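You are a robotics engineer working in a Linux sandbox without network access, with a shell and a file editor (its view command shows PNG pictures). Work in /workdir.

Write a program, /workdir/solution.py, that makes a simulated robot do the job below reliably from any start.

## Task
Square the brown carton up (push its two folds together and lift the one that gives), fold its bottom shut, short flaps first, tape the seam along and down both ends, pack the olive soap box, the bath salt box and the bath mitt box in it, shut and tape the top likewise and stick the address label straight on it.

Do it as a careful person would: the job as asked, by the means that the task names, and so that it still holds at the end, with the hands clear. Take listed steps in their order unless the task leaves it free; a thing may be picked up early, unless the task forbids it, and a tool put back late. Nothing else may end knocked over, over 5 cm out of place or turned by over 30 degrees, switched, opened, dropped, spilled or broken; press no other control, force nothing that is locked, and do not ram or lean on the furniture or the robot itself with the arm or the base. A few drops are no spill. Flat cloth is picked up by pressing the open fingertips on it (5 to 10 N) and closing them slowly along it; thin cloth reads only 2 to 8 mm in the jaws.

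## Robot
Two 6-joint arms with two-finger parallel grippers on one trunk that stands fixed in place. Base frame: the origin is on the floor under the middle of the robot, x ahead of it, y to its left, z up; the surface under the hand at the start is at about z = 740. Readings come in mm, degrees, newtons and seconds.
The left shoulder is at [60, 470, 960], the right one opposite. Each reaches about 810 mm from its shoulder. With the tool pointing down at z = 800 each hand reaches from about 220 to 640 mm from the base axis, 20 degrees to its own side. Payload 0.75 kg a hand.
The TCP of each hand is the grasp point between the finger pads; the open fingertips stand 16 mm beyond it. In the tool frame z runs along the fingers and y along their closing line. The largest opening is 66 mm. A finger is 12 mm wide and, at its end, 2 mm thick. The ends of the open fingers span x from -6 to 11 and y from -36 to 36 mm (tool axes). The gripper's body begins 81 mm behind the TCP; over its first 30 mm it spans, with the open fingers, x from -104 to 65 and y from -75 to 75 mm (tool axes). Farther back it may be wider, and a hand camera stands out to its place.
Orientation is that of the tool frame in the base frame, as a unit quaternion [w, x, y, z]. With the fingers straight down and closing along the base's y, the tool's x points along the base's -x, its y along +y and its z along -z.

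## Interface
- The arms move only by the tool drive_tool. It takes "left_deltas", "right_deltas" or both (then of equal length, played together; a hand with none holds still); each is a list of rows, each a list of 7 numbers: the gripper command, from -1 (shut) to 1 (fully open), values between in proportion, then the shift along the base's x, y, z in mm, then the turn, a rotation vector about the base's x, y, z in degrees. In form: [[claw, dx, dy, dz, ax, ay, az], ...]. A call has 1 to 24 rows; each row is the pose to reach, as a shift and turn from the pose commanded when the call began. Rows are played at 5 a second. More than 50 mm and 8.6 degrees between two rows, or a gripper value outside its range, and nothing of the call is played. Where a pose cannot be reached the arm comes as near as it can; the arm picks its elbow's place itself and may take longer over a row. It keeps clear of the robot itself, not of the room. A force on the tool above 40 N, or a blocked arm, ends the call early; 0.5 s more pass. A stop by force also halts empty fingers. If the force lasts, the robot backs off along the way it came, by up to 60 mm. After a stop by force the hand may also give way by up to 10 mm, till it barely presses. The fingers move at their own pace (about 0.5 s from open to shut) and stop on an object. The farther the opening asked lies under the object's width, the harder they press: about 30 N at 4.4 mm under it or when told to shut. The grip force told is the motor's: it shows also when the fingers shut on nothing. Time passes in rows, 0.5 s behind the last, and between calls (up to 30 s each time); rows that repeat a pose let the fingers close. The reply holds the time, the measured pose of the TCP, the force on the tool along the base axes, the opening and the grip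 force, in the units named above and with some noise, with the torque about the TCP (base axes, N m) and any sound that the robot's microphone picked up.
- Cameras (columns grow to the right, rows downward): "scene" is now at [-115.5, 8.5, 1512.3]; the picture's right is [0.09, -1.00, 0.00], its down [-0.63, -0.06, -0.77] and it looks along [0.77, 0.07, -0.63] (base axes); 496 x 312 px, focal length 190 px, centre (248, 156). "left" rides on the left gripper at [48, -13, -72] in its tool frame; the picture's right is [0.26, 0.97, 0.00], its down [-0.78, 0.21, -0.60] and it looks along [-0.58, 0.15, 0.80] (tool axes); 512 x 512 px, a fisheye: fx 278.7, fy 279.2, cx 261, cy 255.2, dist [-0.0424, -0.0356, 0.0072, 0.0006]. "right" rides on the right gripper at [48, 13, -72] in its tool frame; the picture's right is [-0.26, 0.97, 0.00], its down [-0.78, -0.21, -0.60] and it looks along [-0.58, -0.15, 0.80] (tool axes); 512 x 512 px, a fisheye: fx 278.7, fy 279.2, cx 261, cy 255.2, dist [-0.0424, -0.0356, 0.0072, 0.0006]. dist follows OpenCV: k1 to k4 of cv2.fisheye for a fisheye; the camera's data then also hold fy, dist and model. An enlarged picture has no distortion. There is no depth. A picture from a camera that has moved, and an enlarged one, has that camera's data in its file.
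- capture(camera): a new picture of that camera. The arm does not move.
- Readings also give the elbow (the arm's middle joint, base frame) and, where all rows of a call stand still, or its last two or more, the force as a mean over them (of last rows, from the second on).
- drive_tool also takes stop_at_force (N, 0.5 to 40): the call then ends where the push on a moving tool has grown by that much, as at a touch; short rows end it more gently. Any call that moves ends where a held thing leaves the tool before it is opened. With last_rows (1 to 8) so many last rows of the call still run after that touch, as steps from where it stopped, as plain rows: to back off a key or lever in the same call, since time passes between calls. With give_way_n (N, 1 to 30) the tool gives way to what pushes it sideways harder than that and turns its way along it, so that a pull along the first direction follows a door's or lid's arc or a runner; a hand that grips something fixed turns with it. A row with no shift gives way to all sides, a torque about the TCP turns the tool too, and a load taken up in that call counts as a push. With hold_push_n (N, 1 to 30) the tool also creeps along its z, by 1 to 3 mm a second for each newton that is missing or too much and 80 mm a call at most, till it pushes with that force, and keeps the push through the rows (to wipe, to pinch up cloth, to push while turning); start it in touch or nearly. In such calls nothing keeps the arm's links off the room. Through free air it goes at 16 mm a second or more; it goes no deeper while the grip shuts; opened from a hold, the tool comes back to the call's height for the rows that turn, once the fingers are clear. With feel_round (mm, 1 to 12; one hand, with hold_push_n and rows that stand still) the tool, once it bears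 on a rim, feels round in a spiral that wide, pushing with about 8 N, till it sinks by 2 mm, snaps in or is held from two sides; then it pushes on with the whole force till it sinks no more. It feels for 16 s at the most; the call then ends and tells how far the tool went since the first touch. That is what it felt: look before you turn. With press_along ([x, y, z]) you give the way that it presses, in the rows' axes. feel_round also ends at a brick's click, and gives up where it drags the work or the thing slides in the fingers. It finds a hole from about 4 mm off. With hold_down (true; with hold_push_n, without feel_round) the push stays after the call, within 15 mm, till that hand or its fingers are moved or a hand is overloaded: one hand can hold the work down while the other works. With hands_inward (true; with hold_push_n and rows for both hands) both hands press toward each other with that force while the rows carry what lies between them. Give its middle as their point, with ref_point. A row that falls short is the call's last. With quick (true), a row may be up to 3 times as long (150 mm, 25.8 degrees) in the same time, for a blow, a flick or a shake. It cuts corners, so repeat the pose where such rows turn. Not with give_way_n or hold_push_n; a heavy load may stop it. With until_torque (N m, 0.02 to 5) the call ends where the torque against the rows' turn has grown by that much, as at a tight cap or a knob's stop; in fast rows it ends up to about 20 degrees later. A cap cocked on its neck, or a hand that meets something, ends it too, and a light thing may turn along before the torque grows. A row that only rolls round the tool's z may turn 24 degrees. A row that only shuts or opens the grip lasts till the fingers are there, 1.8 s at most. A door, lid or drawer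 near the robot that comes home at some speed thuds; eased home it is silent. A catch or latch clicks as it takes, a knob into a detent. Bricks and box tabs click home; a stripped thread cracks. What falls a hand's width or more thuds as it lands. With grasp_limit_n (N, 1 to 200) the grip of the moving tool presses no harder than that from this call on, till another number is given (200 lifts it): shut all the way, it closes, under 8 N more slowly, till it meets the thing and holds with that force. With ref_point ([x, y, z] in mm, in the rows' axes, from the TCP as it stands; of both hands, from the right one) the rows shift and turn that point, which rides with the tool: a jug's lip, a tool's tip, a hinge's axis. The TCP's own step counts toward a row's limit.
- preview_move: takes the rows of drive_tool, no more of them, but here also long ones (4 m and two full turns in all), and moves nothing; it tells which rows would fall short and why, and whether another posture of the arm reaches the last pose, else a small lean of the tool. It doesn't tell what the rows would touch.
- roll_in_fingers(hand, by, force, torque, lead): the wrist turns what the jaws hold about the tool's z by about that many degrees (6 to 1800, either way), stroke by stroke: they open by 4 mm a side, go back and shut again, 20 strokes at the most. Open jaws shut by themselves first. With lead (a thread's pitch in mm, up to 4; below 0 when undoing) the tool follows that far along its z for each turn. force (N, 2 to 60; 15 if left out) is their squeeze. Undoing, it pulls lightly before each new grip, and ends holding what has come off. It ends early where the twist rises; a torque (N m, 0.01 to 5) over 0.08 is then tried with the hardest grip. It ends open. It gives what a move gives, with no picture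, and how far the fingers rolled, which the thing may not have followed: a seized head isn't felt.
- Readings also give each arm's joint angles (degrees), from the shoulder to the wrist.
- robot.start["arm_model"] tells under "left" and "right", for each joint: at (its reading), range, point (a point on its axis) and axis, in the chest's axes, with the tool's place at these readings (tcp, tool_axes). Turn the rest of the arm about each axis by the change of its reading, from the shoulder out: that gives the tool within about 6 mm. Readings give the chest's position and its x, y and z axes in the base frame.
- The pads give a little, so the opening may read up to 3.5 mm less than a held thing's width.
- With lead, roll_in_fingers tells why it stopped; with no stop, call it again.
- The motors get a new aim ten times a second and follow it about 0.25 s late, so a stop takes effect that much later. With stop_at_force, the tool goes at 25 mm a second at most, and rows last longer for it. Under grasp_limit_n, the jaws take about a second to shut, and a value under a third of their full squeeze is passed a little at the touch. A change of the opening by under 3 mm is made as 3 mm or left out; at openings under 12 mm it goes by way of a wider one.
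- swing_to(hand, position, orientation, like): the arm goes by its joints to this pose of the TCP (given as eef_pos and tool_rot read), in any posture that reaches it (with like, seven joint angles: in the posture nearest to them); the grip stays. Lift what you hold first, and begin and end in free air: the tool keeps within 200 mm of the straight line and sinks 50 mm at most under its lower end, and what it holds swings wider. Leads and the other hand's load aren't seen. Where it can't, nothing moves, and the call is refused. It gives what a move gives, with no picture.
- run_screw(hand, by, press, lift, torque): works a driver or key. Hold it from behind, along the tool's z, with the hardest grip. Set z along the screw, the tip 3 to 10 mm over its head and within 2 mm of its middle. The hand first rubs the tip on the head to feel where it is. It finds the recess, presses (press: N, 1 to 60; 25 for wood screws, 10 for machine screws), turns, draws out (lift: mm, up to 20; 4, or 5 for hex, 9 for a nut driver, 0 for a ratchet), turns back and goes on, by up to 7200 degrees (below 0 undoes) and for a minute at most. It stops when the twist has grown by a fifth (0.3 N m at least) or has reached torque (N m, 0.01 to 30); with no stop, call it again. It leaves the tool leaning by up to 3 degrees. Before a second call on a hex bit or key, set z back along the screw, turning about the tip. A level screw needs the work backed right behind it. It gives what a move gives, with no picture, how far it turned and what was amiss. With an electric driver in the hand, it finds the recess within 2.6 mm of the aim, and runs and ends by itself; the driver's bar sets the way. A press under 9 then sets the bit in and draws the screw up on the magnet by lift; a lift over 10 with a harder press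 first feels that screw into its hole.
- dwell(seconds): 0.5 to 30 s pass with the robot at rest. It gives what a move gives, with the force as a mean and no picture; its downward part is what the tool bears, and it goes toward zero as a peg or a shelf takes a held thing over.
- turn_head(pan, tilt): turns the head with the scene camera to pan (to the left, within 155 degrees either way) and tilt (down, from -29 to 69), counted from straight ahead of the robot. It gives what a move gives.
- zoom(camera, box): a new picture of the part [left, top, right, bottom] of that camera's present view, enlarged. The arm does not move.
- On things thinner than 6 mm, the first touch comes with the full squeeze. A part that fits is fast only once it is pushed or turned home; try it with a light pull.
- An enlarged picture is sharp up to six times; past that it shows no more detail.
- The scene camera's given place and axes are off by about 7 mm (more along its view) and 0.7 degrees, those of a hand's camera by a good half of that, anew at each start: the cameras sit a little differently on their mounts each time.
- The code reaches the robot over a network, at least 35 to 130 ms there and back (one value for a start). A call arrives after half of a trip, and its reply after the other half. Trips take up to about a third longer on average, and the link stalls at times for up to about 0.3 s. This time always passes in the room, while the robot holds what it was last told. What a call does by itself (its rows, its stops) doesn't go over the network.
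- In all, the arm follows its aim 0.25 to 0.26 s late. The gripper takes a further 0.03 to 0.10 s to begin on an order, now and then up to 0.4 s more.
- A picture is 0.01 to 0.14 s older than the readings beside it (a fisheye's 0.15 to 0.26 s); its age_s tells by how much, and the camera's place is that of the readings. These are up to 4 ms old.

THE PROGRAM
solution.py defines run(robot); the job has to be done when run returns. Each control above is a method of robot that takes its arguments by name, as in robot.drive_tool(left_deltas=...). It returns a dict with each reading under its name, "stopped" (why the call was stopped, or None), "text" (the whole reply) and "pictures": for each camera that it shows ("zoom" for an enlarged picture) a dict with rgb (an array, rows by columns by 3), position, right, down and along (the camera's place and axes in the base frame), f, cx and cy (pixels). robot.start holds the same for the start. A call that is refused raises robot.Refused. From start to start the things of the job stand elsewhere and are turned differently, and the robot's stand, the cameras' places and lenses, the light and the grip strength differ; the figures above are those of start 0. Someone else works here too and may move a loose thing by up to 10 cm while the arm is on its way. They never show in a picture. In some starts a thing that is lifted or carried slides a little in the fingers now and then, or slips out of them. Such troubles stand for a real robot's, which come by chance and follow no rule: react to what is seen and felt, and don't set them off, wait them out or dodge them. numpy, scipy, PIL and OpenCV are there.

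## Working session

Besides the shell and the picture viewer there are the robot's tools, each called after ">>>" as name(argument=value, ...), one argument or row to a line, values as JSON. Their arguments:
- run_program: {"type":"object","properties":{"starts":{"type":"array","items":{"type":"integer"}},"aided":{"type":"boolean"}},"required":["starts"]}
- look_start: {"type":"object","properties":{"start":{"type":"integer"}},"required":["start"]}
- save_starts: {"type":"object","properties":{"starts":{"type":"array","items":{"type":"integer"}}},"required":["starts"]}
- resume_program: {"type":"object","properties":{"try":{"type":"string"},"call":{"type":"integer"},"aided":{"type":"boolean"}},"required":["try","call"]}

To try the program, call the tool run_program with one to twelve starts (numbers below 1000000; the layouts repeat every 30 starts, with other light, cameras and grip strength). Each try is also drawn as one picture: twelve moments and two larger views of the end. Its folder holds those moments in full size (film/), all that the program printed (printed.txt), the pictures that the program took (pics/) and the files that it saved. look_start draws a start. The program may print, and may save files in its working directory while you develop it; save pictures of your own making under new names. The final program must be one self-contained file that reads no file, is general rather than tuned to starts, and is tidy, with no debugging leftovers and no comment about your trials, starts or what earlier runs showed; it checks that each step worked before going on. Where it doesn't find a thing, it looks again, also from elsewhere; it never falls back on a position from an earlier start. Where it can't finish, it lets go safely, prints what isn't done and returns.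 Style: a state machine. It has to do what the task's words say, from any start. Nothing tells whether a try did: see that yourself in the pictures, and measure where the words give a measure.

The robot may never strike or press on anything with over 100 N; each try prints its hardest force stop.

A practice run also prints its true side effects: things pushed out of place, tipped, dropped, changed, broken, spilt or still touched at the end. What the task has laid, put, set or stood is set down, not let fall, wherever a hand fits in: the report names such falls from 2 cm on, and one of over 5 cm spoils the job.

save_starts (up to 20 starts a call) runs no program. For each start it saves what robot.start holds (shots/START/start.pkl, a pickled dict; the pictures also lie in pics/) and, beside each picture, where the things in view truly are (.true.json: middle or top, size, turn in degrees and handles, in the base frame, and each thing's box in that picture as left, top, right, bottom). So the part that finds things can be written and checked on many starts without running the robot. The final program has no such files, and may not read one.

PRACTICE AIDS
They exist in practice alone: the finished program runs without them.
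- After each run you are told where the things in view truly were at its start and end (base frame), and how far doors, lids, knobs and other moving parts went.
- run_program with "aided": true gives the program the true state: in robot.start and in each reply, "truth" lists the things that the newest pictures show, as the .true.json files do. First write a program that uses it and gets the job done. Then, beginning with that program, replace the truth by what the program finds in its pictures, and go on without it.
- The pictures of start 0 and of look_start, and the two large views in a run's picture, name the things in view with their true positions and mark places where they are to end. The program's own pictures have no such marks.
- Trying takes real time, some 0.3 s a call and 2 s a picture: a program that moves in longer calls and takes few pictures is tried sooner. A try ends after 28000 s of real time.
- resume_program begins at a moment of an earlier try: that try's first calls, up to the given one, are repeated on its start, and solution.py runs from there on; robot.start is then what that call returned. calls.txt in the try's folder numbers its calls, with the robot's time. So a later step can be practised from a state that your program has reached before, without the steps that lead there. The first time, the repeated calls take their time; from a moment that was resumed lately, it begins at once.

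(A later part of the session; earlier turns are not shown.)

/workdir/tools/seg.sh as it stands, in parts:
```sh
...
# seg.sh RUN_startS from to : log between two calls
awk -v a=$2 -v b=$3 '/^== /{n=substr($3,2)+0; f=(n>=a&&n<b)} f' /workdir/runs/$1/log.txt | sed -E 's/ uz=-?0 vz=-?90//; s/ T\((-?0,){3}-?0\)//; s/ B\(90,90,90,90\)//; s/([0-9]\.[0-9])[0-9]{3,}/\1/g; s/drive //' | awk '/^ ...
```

>>> run_program(
  starts=[1],
  aided=true,
)

```text
start 1: the program ran to its end; ended at 47 s after 16 calls; force stops 0; side effects: none; picture: runs/082_start1/film.png
truly, at the start (base frame, mm): brown carton middle [513.0, 124.0, 742.0], turned -95.0 degrees; olive soap box middle [603.0, 348.0, 776.0], turned 19.0 degrees; brown carton inside top [472.0, 128.0, 813.0], turned -95.0 degrees; bath salt box middle [616.0, 435.0, 781.0], turned 19.0 degrees; bath mitt box middle [558.0, 497.0, 779.0], turned 19.0 degrees; address label middle [478.0, -431.0, 815.0], turned -99.0 degrees; brown carton back bottom flap middle [417.0, -7.0, 751.0], turned to 0.0 degrees (shut 90.0, open 0.0); brown carton front bottom flap middle [430.0, 132.0, 742.0], turned to 0.0 degrees (shut 90.0, open 0.0); brown carton back wall middle [500.0, -15.0, 751.0], turned to 178.0 degrees (shut 90.0, open 0.0); brown carton left bottom flap middle [437.0, 161.0, 748.0], turned to 0.0 degrees (shut 90.0, open 0.0); brown carton left wall middle [516.0, 154.0, 748.0], turned to 2.0 degrees (shut 90.0, open 0.0); brown carton back top flap middle [584.0, -23.0, 751.0], turned to 0.0 degrees (shut 90.0, open 0.0); red tape gun middle [531.0, -242.0, 769.0], turned -1.0 degrees; brown carton front top flap middle [597.0, 116.0, 742.0], turned to 0.0 degrees (shut 90.0, open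 0.0)
truly, at the end (base frame, mm): brown carton middle [513.0, 124.0, 742.0], turned -95.0 degrees; olive soap box middle [603.0, 348.0, 776.0], turned 19.0 degrees; brown carton inside top [472.0, 128.0, 813.0], turned -95.0 degrees; bath salt box middle [616.0, 435.0, 781.0], turned 19.0 degrees; bath mitt box middle [558.0, 497.0, 779.0], turned 19.0 degrees; address label middle [478.0, -431.0, 815.0], turned -99.0 degrees
truly, parts that move: brown carton back bottom flap turns from 90 (shut) to 0 (open) degrees: 0 at the start, 0 to 0 on the way, 0 at the end; brown carton front bottom flap turns from 90 (shut) to 0 (open) degrees: 0 at the start, 0 to 0 on the way, 0 at the end; brown carton back wall turns from 90 (shut) to 0 (open) degrees: 178 at the start, 178 to 178 on the way, 178 at the end; brown carton left bottom flap turns from 90 (shut) to 0 (open) degrees: 0 at the start, 0 to 0 on the way, 0 at the end; brown carton left wall turns from 90 (shut) to 0 (open) degrees: 2 at the start, 2 to 2 on the way, 2 at the end; brown carton back top flap turns from 90 (shut) to 0 (open) degrees: 0 at the start, 0 to 0 on the way, 0 at the end; brown carton front top flap turns from 90 (shut) to 0 (open) degrees: 0 at the start, 0 to 0 on the way, 0 at the end
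```

```bash
cd /workdir && cat runs/082_start1/log.txt | cut -c1-170 | head -60
```

```text
park ok (-43,-17,101,0,97,-43) None
there ok (0,-15,144,-52,-10,150) None
back ok (-43,-18,102,0,97,-43) None
there ok (39,-29,149,129,-28,-12) None
back ok (-43,-17,102,0,97,-43) None
there ok (18,-44,120,121,-12,-48) None
back ok (-43,-17,102,0,97,-43) None
park ok (-43,-17,101,0,97,-43) None
there ok (0,-15,144,-54,-9,151) None
back ok (-43,-16,102,0,97,-43) None
there ok (39,-29,149,129,-28,-12) None
back ok (-43,-18,102,0,97,-43) None
there ok (18,-44,120,120,-12,-46) None
back ok (-43,-18,102,0,97,-43) None
```

```bash
cd /workdir; for s in 59 2 40 54 1 38 27 21; do echo "-- $s"; grep -E "^  (shortz|shorts|over|held|edge|half|near )|^!! fold" runs/081_start$s/log.txt | sed -E 's/ uz=-?[0-9]+ vz=-?[0-9]+//; s/ T\((-?[0-9],){3}-?[0-9]\)//; s/ B\(90,90,90,90\)//; s/([0-9]\.[0-9])[0-9]{3,}/\1/g; s/^  //' | awk '/^shortz/{printf "\n%s", $0; next} {printf " | %s", $0}' | sed -E 's/ th=[0-9]+//g; s/ u-?[0-9]+//g' | cut -c1-330; echo; done
```

```text
-- 59

shortz 1.5 3.9 | shorts[212] mid(349,1,859) B(-1,111,-51,121) | over[221] mid(350,1,859) B(-1,110,-51,103) | held[224] mid(350,1,859) B(-1,97,-51,102) | edge [-0.4 -1.6 -0.3] | half [ 0.2 -0.4 -1.5] | near 3.2

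-- 2

shortz 4.0 3.7 | shorts[192] mid(347,-8,859) B(-1,116,-39,121) | over[201] mid(347,-8,859) B(-1,115,-39,104) | held[204] mid(347,-8,859) B(-1,97,-39,103) | edge [-1.7 -0.2 -0.7] | half [-1.8 -0.7 -1.6] | near 3.9
shortz -0.8 -3.2 | shorts[423] mid(355,19,790) T(1,110,0,106) | over[432] mid(356,19,790) T(1,102,-1,106) | held[435] mid(356,19,790) T(1,101,-1,97) | edge [-0.3 -1.5 -0.8] | half [ 0.2  1.  -1.2] | near 4.5

-- 40

shortz -30.4 1.8 | shorts[212] mid(362,29,864) B(-1,67,-34,132) | !! fold short flaps: a short flap has not come down
shortz -2.5 4.3 | shorts[226] mid(352,27,859) B(-1,112,-34,120) | over[235] mid(352,27,859) B(-1,112,-34,104) | held[238] mid(352,27,859) B(-1,97,-34,103) | edge [-1.2 -0.8 -1.2] | half [-0.6 -1.2 -2.8] | near 4.3
shortz -0.8 -3.4 | shorts[455] mid(357,27,790) T(1,110,0,107) | over[464] mid(357,27,790) T(1,102,-1,107) | held[467] mid(357,27,790) T(1,100,-1,97) | edge [-0.9 -0.1 -1.2] | half [-0.3  1.1 -0.7] | near 4.4

-- 54

shortz -38.6 3.3 | shorts[230] mid(395,51,863) B(-3,57,-36,132) | !! fold short flaps: a short flap has not come down
shortz -4.0 3.7 | shorts[256] mid(383,52,859) B(-1,108,-36,120) | over[265] mid(383,52,859) B(-1,108,-36,106) | held[268] mid(383,52,859) B(-1,96,-36,103) | edge [ 1.8 -2.6  1. ] | half [-1.1  1.8  6.4] | near -34.7 | !! fold near flap: the long flap has not come down
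shortz -2.8 3.9 | shorts[305] mid(388,50,859) B(1,103,-39,122) | over[314] mid(388,49,859) B(1,103,-39,104) | held[317] mid(388,50,859) B(1,97,-39,102) | edge [-0.   3.2  7.7] | edge [-0.2 -0.   0.4] | half [-0.1  0.1 -2.1] | near 2.5
shortz -0.4 -3.4 | shorts[540] mid(389,46,790) T(-1,110,1,106) | over[549] mid(388,46,790) T(-1,102,1,105) | held[552] mid(388,46,790) T(-1,100,1,96) | edge [-0.1  0.2  0.8] | half [0.1 1.5 0.1] | near 2.9

-- 1

shortz 0.8 3.0 | shorts[195] mid(385,-21,859) B(-1,109,-39,120) | over[204] mid(385,-20,859) B(-1,109,-39,107) | held[207] mid(385,-20,859) B(-1,96,-39,106) | edge [-0.4  0.2 -0.5] | half [ 1.1  1.3 -2.2] | near 3.6
shortz -0.5 -2.9 | shorts[441] mid(391,5,790) T(1,110,0,107) | over[450] mid(386,6,790) T(1,101,-1,107) | held[453] mid(386,6,790) T(1,100,-1,97) | edge [-0.4 -0.8 -0.8] | half [ 0.5  0.4 -0.6] | near 4.2

-- 38

shortz 1.9 4.6 | shorts[194] mid(386,-65,859) B(-2,110,-36,122) | over[203] mid(386,-65,859) B(-2,110,-36,108) | held[206] mid(386,-65,859) B(-2,92,-36,107) | edge [ 0.  -0.2 -0.1] | half [ 0.1  1.  -1.9] | near 3.2
shortz 1.8 -4.1 | shorts[422] mid(386,-4,790) T(1,110,0,108) | over[431] mid(384,-4,790) T(1,102,-1,108) | held[434] mid(386,-4,790) T(1,101,-1,97) | edge [-0.7 -0.2  0.3] | half [-0.6  2.   1. ] | near 3.2

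-- 27

shortz -40.7 2.5 | shorts[214] mid(394,61,862) B(-5,52,-32,130) | !! fold short flaps: a short flap has not come down
shortz 15.9 3.8 | shorts[240] mid(370,56,861) B(-2,30,-36,115) | over[249] mid(353,68,861) B(-1,17,-36,68) | held[252] mid(357,70,859) B(-1,17,-36,67) | edge [-1.1  0.1 -0. ] | half [ -2.8   2.8 -13.2] | !! fold near flap: the long flap is caught on a short one
shortz 8.1 3.8 | shorts[288] mid(373,59,859) B(-1,32,-38,114) | over[297] mid(356,72,859) B(-1,18,-38,76) | held[300] mid(357,72,859) B(-1,18,-38,75) | edge [-2.  -1.7  0.5] | half [ -2.7   1.7 -11.9] | !! fold near flap: the long flap is caught on a short one

-- 21

shortz -0.2 3.7 | shorts[209] mid(363,46,859) B(-1,108,-42,124) | over[220] mid(363,47,859) B(-1,108,-42,105) | held[223] mid(363,47,859) B(-1,99,-42,105) | edge [ 0.  -0.5 -1.4] | half [ 1.3 -0.2 -3.8] | near 4.5
shortz -0.8 -3.6 | shorts[481] mid(370,36,790) T(1,111,0,108) | over[491] mid(370,36,790) T(1,102,-1,108) | held[494] mid(373,37,790) T(1,101,-1,99) | edge [-2.  -0.1 -1.3] | half [-1.3  1.1 -1. ] | near 4.5
```

```bash
cd /workdir; ls; wc -l src/*.py; ls runs | tail -20
```

```text
__pycache__
dev.py
lib.py
lib2.py
pics
runs
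shots
solution.py
src
start0
tools
v
   497 src/a_base.py
   264 src/b_model.py
   461 src/c_eye.py
  1086 src/c_job.py
  2308 total
077_start9
078_start9
079_start9
080_start1
080_start12
080_start2
080_start40
080_start54
080_start59
080_start7
080_start9
081_start1
081_start2
081_start21
081_start27
081_start38
081_start40
081_start54
081_start59
082_start1
```

```bash
cd /workdir; cat src/a_base.py
```

```text
"""Squares a flat carton, tapes its bottom, packs three boxes, tapes its top and labels it.

Millimetres, degrees and newtons throughout, in the robot's base frame.
"""
import itertools
import math
import re
from collections import Counter
from contextlib import suppress
from dataclasses import dataclass, field, replace
from functools import cached_property

import cv2
import numpy as np
from scipy.optimize import least_squares
from scipy.spatial.transform import Rotation

# ---------------------------------------------------------------- geometry

EX, EY, EZ = np.eye(3)
LEFT, RIGHT = "left", "right"


class Trouble(Exception):
    """A step cannot be done as things stand."""


def vec(*values):
    return np.array(values, float)


def norm(v):
    return float(np.linalg.norm(v))


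def unit(v):
    return np.asarray(v, float) / norm(v)


def sin(angle):
    return math.sin(math.radians(angle))


def cos(angle):
    return math.cos(math.radians(angle))


def heading(angle):
    return vec(cos(angle), sin(angle), 0)


def bearing(v):
    return math.degrees(math.atan2(v[1], v[0]))


def wrap(angle, period=360.0):
    return (angle + period / 2) % period - period / 2


def turn_by(rotvec):
    return Rotation.from_rotvec(rotvec, degrees=True).as_matrix()


def turn(axis, angle):
    return turn_by(unit(axis) * angle)


def turn_between(start, end):
    return Rotation.from_matrix(end @ start.T).as_rotvec(degrees=True)


def tool(azimuth, tilt, roll=0.0):
    """Fingers down, their tips swung out by tilt toward azimuth, rolled about themselves."""
    return turn(EZ, azimuth) @ turn(EY, 180 - tilt) @ turn(EZ, roll)


def tool_along(fingers, closing):
    z = unit(fingers)
    y = unit(closing - z * (z @ closing))
    return np.column_stack([np.cross(y, z), y, z])


def tool_leaning(direction, lean, sideways=0.0, closing=None):
    """Fingers down, their tips swung by lean along direction and by sideways to the left of it."""
    left = np.cross(EZ, direction)
    fingers = (sin(lean) * direction - cos(lean) * EZ) * cos(sideways) + sin(sideways) * left
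    return tool_along(fingers, direction * cos(lean) + EZ * sin(lean) if closing is None else closing)


def rolled(rot, angle):
    return rot @ turn(EZ, angle)


def wrench(force, lever=(0, 0, 0)):
    return np.concatenate([force, np.cross(lever, force)])


# ---------------------------------------------------------------- arms

TABLE = 740.0
TIP = 16.0
OPENING = 66.0
SHUT, OPEN = -1.0, 1.0
UPPER_ARM, FOREARM, ELBOW_OFFSET = 305.9, 300.0, 11.31
PAD_MIDDLE = vec(3.3, 0, 0)
HAND = vec(0, 0, 199.7) + PAD_MIDDLE
JOINT_LOW, JOINT_HIGH = vec(-175, -102, 14, -172, -103, -172), vec(175, 69, 176, 172, 124, 172)
JOINT_STIFFNESS = vec(55, 265, 227, 25, 110, 10) * math.radians(1) * 1000
JOINT_STEP = vec(7, 7, 10, 14, 10, 16)
EASY_BEND, LEAST_BEND = 54.0, 36.0
MAX_ROWS = 24
NO_LOAD = np.zeros(6)
TRUNK_EDGE_X, TRUNK_EDGE_Z = 167.0, 825.0
HAND_BALLS = np.array([(0, 40, -72, 55), (0, -40, -72, 55), (-91, 0, -108, 39), (0, 0, -152, 58), (0, 0, -195, 44)])
HAND_CORNERS = np.array([(x, side * y, z) for x, y in ((-104, 22), (-28, 66), (28, 66), (65, 26)) for side in (-1, 1) for z in (-81, -100, -120)])


def hand_balls(aim):
    return aim.pos + (HAND_BALLS[:, :3] - PAD_MIDDLE) @ aim.rot.T


def trunk_gap(aim):
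    beyond = np.maximum(hand_balls(aim)[:, [0, 2]] - (TRUNK_EDGE_X, TRUNK_EDGE_Z), 0)
    return np.min(np.hypot(*beyond.T) - HAND_BALLS[:, 3])


def hand_gap(one, other):
    distances = np.linalg.norm(hand_balls(one)[:, None] - hand_balls(other), axis=2)
    return np.min(distances - HAND_BALLS[:, 3:] - HAND_BALLS[:, 3])


def jaws(width):
    return float(np.clip(2 * width / OPENING - 1, SHUT, OPEN))


@dataclass
class Aim:
    """A waypoint: TCP pose, grip and the wrench that the hand exerts. None keeps the last value."""
    pos: np.ndarray = None
    rot: np.ndarray = None
    grip: float = None
    load: np.ndarray = None

    def after(self, last):
        pairs = zip(vars(self).values(), vars(last).values())
        return Aim(*(old if new is None else new for new, old in pairs))

    def toward(self, other, share):
        return Aim(self.pos + share * (other.pos - self.pos),
                   turn_by(share * turn_between(self.rot, other.rot)) @ self.rot,
                   other.grip, self.load + share * (other.load - self.load))


def filled_in(aims, last):
    """The aims, with more between those that lie far apart."""
    for i, aim in enumerate(aims):
        aim = aim.after(last)
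        count = math.ceil(max(norm(aim.pos - last.pos) / 50, norm(turn_between(last.rot, aim.rot)) / 15)) if i else 1
        yield from (last.toward(aim, j / count) for j in range(1, count))
        yield (last := aim)


def tip_at(point, rot, force=(0, 0, 0), grip=None):
    """Aim that puts the fingertips at point, where they exert force."""
    lever = TIP * rot[:, 2]
    return Aim(point - lever, rot, grip, wrench(np.asarray(force, float), lever))


class Arm:
    """Kinematics of one arm, and the commands that make up for its sag, friction and softness.

    Poses and joint angles are the true ones, which lie by offset off those that the robot reads.
    """

    def __init__(self, side):
        self.side = side
        self.sign = 1 if side == RIGHT else -1
        self.shoulder = vec(60, -470 * self.sign, 960)
        self.pos = self.rot = self.joints = self.width = self.reading = None
        self.aim = self.planned = self.commanded = self.sent = None
        self.offset, self.drag, self.trim = np.zeros((3, 6))
        self.trunk_due = 6.0

    def read(self, reply):
        w, x, y, z = reply[self.side + "_tool_rot"]
        self.reading = (np.array(reply[self.side + "_eef_pos"], float), Rotation.from_quat([x, y, z, w]).as_matrix(),
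                        np.delete(np.array(reply[self.side + "_joint angles"], float), 2))
        self.width = reply[self.side + "_width"]
        self.pos, self.rot, self.joints = self.true_state(self.reading, self.offset)

    def true_state(self, reading, offset):
        pos, rot, q = reading
        (read_pos, read_rot), (true_pos, true_rot) = self.chain(q)[:2], self.chain(q + offset)[:2]
        return pos + rot @ PAD_MIDDLE + true_pos - read_pos, true_rot @ read_rot.T @ rot, q + offset

    def as_read(self, q):
        return Aim(*self.chain(q - self.offset)[:2])

    def as_sent(self, q):
        read = self.as_read(q)
        return read.pos - read.rot @ PAD_MIDDLE, read.rot

    def nearest_press(self, rot, force):
        """Least x at which the trunk lets the fingertips come down on the table and press there."""
        return next((x for x in range(340, 380, 3)
                     if self.least_bend([tip_at(vec(x - 24, -20, TABLE + 22), rot), tip_at(vec(x, -20, TABLE), rot, -force * EZ)])), 380)

    def adopt_reading(self, grip):
        self.aim = Aim(self.pos, self.rot, grip, NO_LOAD)
        self.planned = self.commanded = self.joints
        self.sent = self.reading[:2]

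    def set_offset(self, offset):
        change, self.offset = offset - self.offset, offset
        self.planned, self.commanded = self.planned + change, self.commanded + change
        self.aim = Aim(*self.chain(self.planned)[:2]).after(self.aim)
        self.pos, self.rot, self.joints = self.true_state(self.reading, offset)

    @property
    def tip(self):
        return self.pos + TIP * self.rot[:, 2]

    @property
    def lag(self):
        return self.aim.pos - self.pos

    def chain(self, q):
        """TCP position and rotation, and each joint's axis and a point on it."""
        base = turn(EZ, self.sign * q[0])
        out, across = base[:, 0], base[:, 1]
        rise, pitch = 90 - ELBOW_OFFSET - q[1], 90 - q[1] - q[2]
        elbow = self.shoulder + UPPER_ARM * (out * cos(rise) + EZ * sin(rise))
        forearm = base @ turn(EY, -pitch) @ turn(EX, self.sign * q[3])
        wrist = elbow + FOREARM * forearm[:, 0]
        rot = forearm @ turn(EY, q[4] + 90) @ turn(EZ, self.sign * q[5])
        axes = np.array([self.sign * EZ, across, across, self.sign * forearm[:, 0], forearm[:, 1],
                         self.sign * rot[:, 2]])
        points = np.array([self.shoulder, self.shoulder, elbow, wrist, wrist, wrist])
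        return wrist + rot @ HAND, rot, axes, points

    def solve(self, pos, rot, near=None, flex_sign=1):
        """Joint angles for a pose, or None; the wrist is bent as it is in near, or else by flex_sign."""
        reach = pos - rot @ HAND - self.shoulder
        span = norm(reach)
        if not 60 < span < UPPER_ARM + FOREARM - 1:
            return None
        lift = math.acos((UPPER_ARM ** 2 + span ** 2 - FOREARM ** 2) / (2 * UPPER_ARM * span))
        bend = math.acos((UPPER_ARM ** 2 + FOREARM ** 2 - span ** 2) / (2 * UPPER_ARM * FOREARM))
        rise = math.degrees(math.asin(reach[2] / span) + lift)
        pitch = rise - 180 + math.degrees(bend)
        local = (turn(EZ, bearing(reach)) @ turn(EY, -pitch)).T @ rot
        options = []
        for side in (flex_sign, -flex_sign):
            flex = side * math.degrees(math.acos(np.clip(local[0, 2], -1, 1)))
            twist = math.degrees(math.atan2(side * local[1, 2], -side * local[2, 2]))
            roll = bearing(((turn(EX, twist) @ turn(EY, flex + 90)).T @ local)[:, 0])
            options.append(vec(self.sign * bearing(reach), 90 - ELBOW_OFFSET - rise,
                               rise + ELBOW_OFFSET - pitch, self.sign * twist, flex, self.sign * roll))
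        q = options[0] if near is None else min(options, key=lambda o: abs(wrap(o[3] - near[3])))
        return q if np.all((JOINT_LOW < q - self.offset) & (q - self.offset < JOINT_HIGH)) else None

    def least_bend(self, aims, flex_sign=1, beside=None):
        """How far the elbow stays bent along aims; 0 if they cannot be followed, or not beside (other arm, its aims).

        The robot keeps its hands off itself by its readings, so there has to be room by these as well as in truth.
        """
        others = [(aim, beside[0].as_read(beside[0].solve(aim.pos, aim.rot))) for aim in beside[1]] if beside else []
        near, least = None, 180.0
        for aim in filled_in(aims, self.aim):
            q = self.solve(aim.pos, aim.rot, near, flex_sign)
            if q is None or (near is not None and np.abs(q - near).max() > 60):
                return 0.0
            read, angles = self.as_read(q), q - self.offset
            if min(abs(q[4]), abs(angles[4])) < 7 or max(abs(angles[[3, 5]])) > 167:
                return 0.0
            if min(trunk_gap(aim) + 4, trunk_gap(self.as_read(q + self.yielding(q, aim.load)))) < self.trunk_due or any(
                    min(hand_gap(aim, other) + 8, hand_gap(read, other_read)) < 4 for other, other_read in others):
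                return 0.0
            near, least = q, min(least, q[2])
        return least

    def halfway(self, aim, q):
        """A high pose on the way to aim, with the wrist turned half the way to q, and its joint angles; or None."""
        middle = (self.joints + q) / 2
        pos, rot = self.chain(middle)[:2]
        height = max(self.pos[2], aim.pos[2], pos[2]) + 30
        for spot in ((self.pos + aim.pos) / 2 + 30 * EX, pos):
            via = replace(aim, pos=np.append(spot[:2], height), rot=rot)
            if (joints := self.solve(via.pos, rot, middle)) is not None:
                return via, joints

    def yielding(self, q, load):
        """How far the joints give under a load."""
        pos, _, axes, points = self.chain(q)
        return (np.cross(axes, pos - points) @ load[:3] + axes @ load[3:]) / JOINT_STIFFNESS

    def sag_and_friction(self, q):
        _, rot, axes, _ = self.chain(q)
        z, x = axes @ np.cross(EZ, rot[:, 2]), axes @ np.cross(EZ, rot[:, 0])
        upper, fore = sin(q[1] + ELBOW_OFFSET), sin(q[1] + q[2])
        sag = vec(0, 0.948 * upper + 0.78 * fore + 0.132 * z[2] - 0.168, 0.228 * fore + 0.138 * z[2] + 0.168,
                  0.468 * z[3] - 0.048 * x[3] - 0.03, 0.14 * z[4] - 0.077 * x[4] - 0.017, -0.17 * x[5] - 0.02)
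        friction = vec(0.13, 0.216 + 0.519 * abs(sag[1]), 0.42, 0.15 + 0.19 * abs(sag[3]), 0.23, 0.14)
        return sag, 0.9 * friction

    def advance(self, aim, q=None):
        """Take aim as the next one, and return the joint angles to command for it."""
        q = self.solve(aim.pos, aim.rot, self.planned) if q is None else q
        if q is None:
            raise Trouble(f"the {self.side} arm cannot reach {np.round(aim.pos)}")
        loaded = q + self.yielding(q, aim.load)
        travel = loaded - self.planned - self.yielding(self.planned, self.aim.load)
        self.drag = np.clip(self.drag + travel / 0.08, -1, 1)
        self.aim, self.planned = aim, q
        sag, friction = self.sag_and_friction(q)
        return loaded - sag + friction * self.drag + self.trim

    def is_one_row(self, start, end):
        start, end = self.as_read(start), self.as_read(end)
        return norm(end.pos - start.pos) < 45 and norm(turn_between(start.rot, end.rot)) < 7.8

    def deltas(self, rows):
        """Rows of joint angles and grip, in the form that drive_tool takes."""
        (pos, rot), poses = self.sent, [self.as_sent(row[:6]) for row in rows]
        self.commanded, self.sent = rows[-1][:6], poses[-1]
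        return [[float(row[6]), *(p - pos).tolist(), *turn_between(rot, r).tolist()] for row, (p, r) in zip(rows, poses)]

    def correct(self):
        """Learn from where the joints have come to rest."""
        q = self.solve(self.pos, self.rot, self.planned)
        error = self.planned - (self.joints if q is None else q)
        for j in np.flatnonzero(np.abs(error) > 0.05):
            if error[j] * self.drag[j] > 0 and abs(self.drag[j]) > 0.5:
                self.trim[j] += np.clip(error[j], -1.5, 1.5)
            else:
                self.drag[j] = 0.8 * np.sign(error[j])


def sample(track, time):
    index = min(max(math.ceil(time - 1e-9), 1), len(track) - 1)
    share = np.clip(index - time, 0, 1)
    return np.append(track[index, :6] + share * (track[index - 1, :6] - track[index, :6]), track[index, 6])


def eased(tracks, start, end, care):
    """Times along the arms' tracks for one call. A straight elbow that starts abruptly reads as a blow."""
    times = [start, start]
    while times[-1] < end and len(times) < MAX_ROWS + 2:
        rate = 1 / care
        for arm, track in tracks.items():
            before, here, ahead = (sample(track, t)[:6] for t in (times[-2], times[-1], times[-1] + 1))
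            step = np.abs(ahead - here) + 1e-9
            speed = max((here[2] - before[2]) * np.sign(ahead[2] - here[2]), 0)
            top_speed = np.interp(here[2], (45, 60, 75, 100), (1.2, 2.4, 4.5, 10)) / care
            rate = min(rate, min(speed + top_speed / 2, top_speed) / step[2], np.min(JOINT_STEP / step))
        while not all(arm.is_one_row(*(sample(track, t)[:6] for t in (times[-1], times[-1] + rate))) for arm, track in tracks.items()):
            rate *= 0.7
        times.append(min(times[-1] + rate, end))
    return times[2:]


class Rig:
    """Both arms of the robot."""

    def __init__(self, robot):
        self.robot = robot
        self.left, self.right = Arm(LEFT), Arm(RIGHT)
        self.rips = 0
        self.read(robot.start)
        for arm in self.arms:
            arm.adopt_reading(jaws(arm.width))

    @property
    def arms(self):
        return self.left, self.right

    def read(self, reply):
        for arm in self.arms:
            arm.read(reply)
        self.rips += len(re.findall(r"\brip\b", reply["text"]))
        return reply

    def wait(self, seconds):
        parts = math.ceil(seconds / 30)
        for _ in range(parts):
            self.read(self.robot.dwell(seconds=seconds / parts))

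    def swing(self, arm, aim, flex_sign=1):
        """Through free air, by the joints."""
        aim = replace(aim.after(arm.aim), grip=arm.aim.grip)
        q = arm.solve(aim.pos, aim.rot, flex_sign=flex_sign)
        if q is None:
            raise Trouble(f"the {arm.side} arm cannot reach {np.round(aim.pos)}")
        self.swing_joints(arm, aim, q)

    def swing_joints(self, arm, aim, q, splits=2):
        """A swing for which the robot finds no way is begun from higher up, and made in two halves."""
        arm.trim = np.zeros(6)
        arm.commanded = arm.advance(aim, q)
        arm.sent = pos, rot = arm.as_sent(arm.commanded)
        x, y, z, w = Rotation.from_matrix(rot).as_quat().tolist()
        try:
            stopped = self.read(self.robot.swing_to(hand=arm.side, position=pos.tolist(), orientation=[w, x, y, z],
                                                    like=np.insert(q - arm.offset, 2, 0).tolist()))["stopped"]
        except self.robot.Refused as refusal:
            stopped = str(refusal)
            if splits:
                arm.adopt_reading(aim.grip)
                with suppress(Trouble):
                    self.shift(arm, 40 * EZ + 60 * (arm.joints[2] > 135) * unit((arm.pos - arm.shoulder) * (1, 1, 0)))
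                if halfway := arm.halfway(aim, q):
                    self.swing_joints(arm, *halfway, splits - 1)
                return self.swing_joints(arm, aim, q, splits - 1)
        if stopped:
            self.give_up(stopped)

    def move(self, routes, step=28.0, swivel=6.0, pause=0, **options):
        """Drive the arms along their waypoints together, in rows of at most step and swivel."""
        routes = {arm: route if isinstance(route, list) else [route] for arm, route in routes.items()}
        rows = {arm: [] for arm in routes}
        for i in range(max(map(len, routes.values()))):
            legs = {arm: (arm.aim, route[min(i, len(route) - 1)].after(arm.aim)) for arm, route in routes.items()}
            count = max(max(norm(b.pos - a.pos) / step, norm(turn_between(a.rot, b.rot)) / swivel,
                            norm(b.load[:3] - a.load[:3]) / 4, 1) for a, b in legs.values())
            count = math.ceil(count - 1e-6)
            for arm, (a, b) in legs.items():
                for j in range(count):
                    rows[arm].append(np.append(arm.advance(a.toward(b, (j + 1) / count)), b.grip))
        self.play({arm: poses + poses[-1:] * pause for arm, poses in rows.items()}, options)

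    def play(self, rows, options, care=1):
        """Send rows of joint angles and grip. After a stop by force, go on more gently, twice at most."""
        tracks = {arm: np.array([np.append(arm.commanded, track[0][6]), *track]) for arm, track in rows.items()}
        end, now = len(next(iter(rows.values()))), 0.0
        while now < end:
            times = eased(tracks, now, end, care)
            deltas = {arm.side + "_deltas": arm.deltas([sample(track, t) for t in times]) for arm, track in tracks.items()}
            reply = self.read(self.robot.drive_tool(**deltas, **options))
            forced = re.search(r"row (\d+).*the force on the tool passed", reply["stopped"] or "")
            if forced and care < 4:
                return self.play(self.remainder(tracks, max(int(times[int(forced[1]) - 1]) - 2, 0)), options, 2 * care)
            for arm in tracks:
                arm.trunk_due += 3 * bool(re.search(arm.side + " hand out of reach.*body", reply["text"]))
            if reply["stopped"] or "out of reach" in reply["text"]:
                self.give_up(reply["stopped"] or "out of reach")
            now = times[-1]

    def remainder(self, tracks, first):
        """Rows that lead both arms from where they were stopped back onto their tracks."""
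        count, rows = len(next(iter(tracks.values()))) - first, {}
        for arm in self.arms:
            rest = tracks[arm][first:] if arm in tracks else np.tile(np.append(arm.commanded, arm.aim.grip), (count, 1))
            rows[arm] = [*np.linspace(np.append(arm.joints, rest[0, 6]), rest[0], 4)[1:-1], *rest]
            arm.commanded, arm.sent = arm.joints, arm.reading[:2]
        return rows

    def give_up(self, reason):
        for arm in self.arms:
            arm.adopt_reading(arm.aim.grip)
        raise Trouble(f"a move was stopped ({reason})")

    def go(self, arm, *route, **options):
        self.move({arm: list(route)}, **options)

    def shift(self, arm, offset, **options):
        self.go(arm, Aim(arm.aim.pos + offset), **options)

    def grip(self, arm, grip, **options):
        self.go(arm, Aim(grip=grip), pause=4, **options)

    def settle(self, *arms, tolerance=1.0):
        for _ in range(4):
            astray = [arm for arm in arms if norm(arm.lag) > tolerance]
            if not astray:
                return
            if any(norm(arm.lag) > 14 for arm in astray):
                self.give_up("something is in the way")
            for arm in astray:
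                arm.correct()
            self.move({arm: Aim() for arm in astray})

    def lower(self, arms, most, step=3.0):
        """Sink till the hands, or what they hold, are borne; tells whether it came to that."""
        for _ in range(math.ceil(most / step)):
            before = [arm.pos[2] for arm in arms]
            self.move({arm: Aim(arm.aim.pos - step * EZ) for arm in arms}, pause=1)
            if any(z - arm.pos[2] < 0.35 * step and arm.lag[2] < -3.5 for z, arm in zip(before, arms)):
                return True
        return False

    def press(self, arm, force):
        """Push with the fingertips from where they are."""
        self.go(arm, tip_at(arm.pos + TIP * arm.aim.rot[:, 2], arm.aim.rot, force))

    def relax(self, *arms):
        self.move({arm: Aim(load=NO_LOAD) for arm in arms})
```

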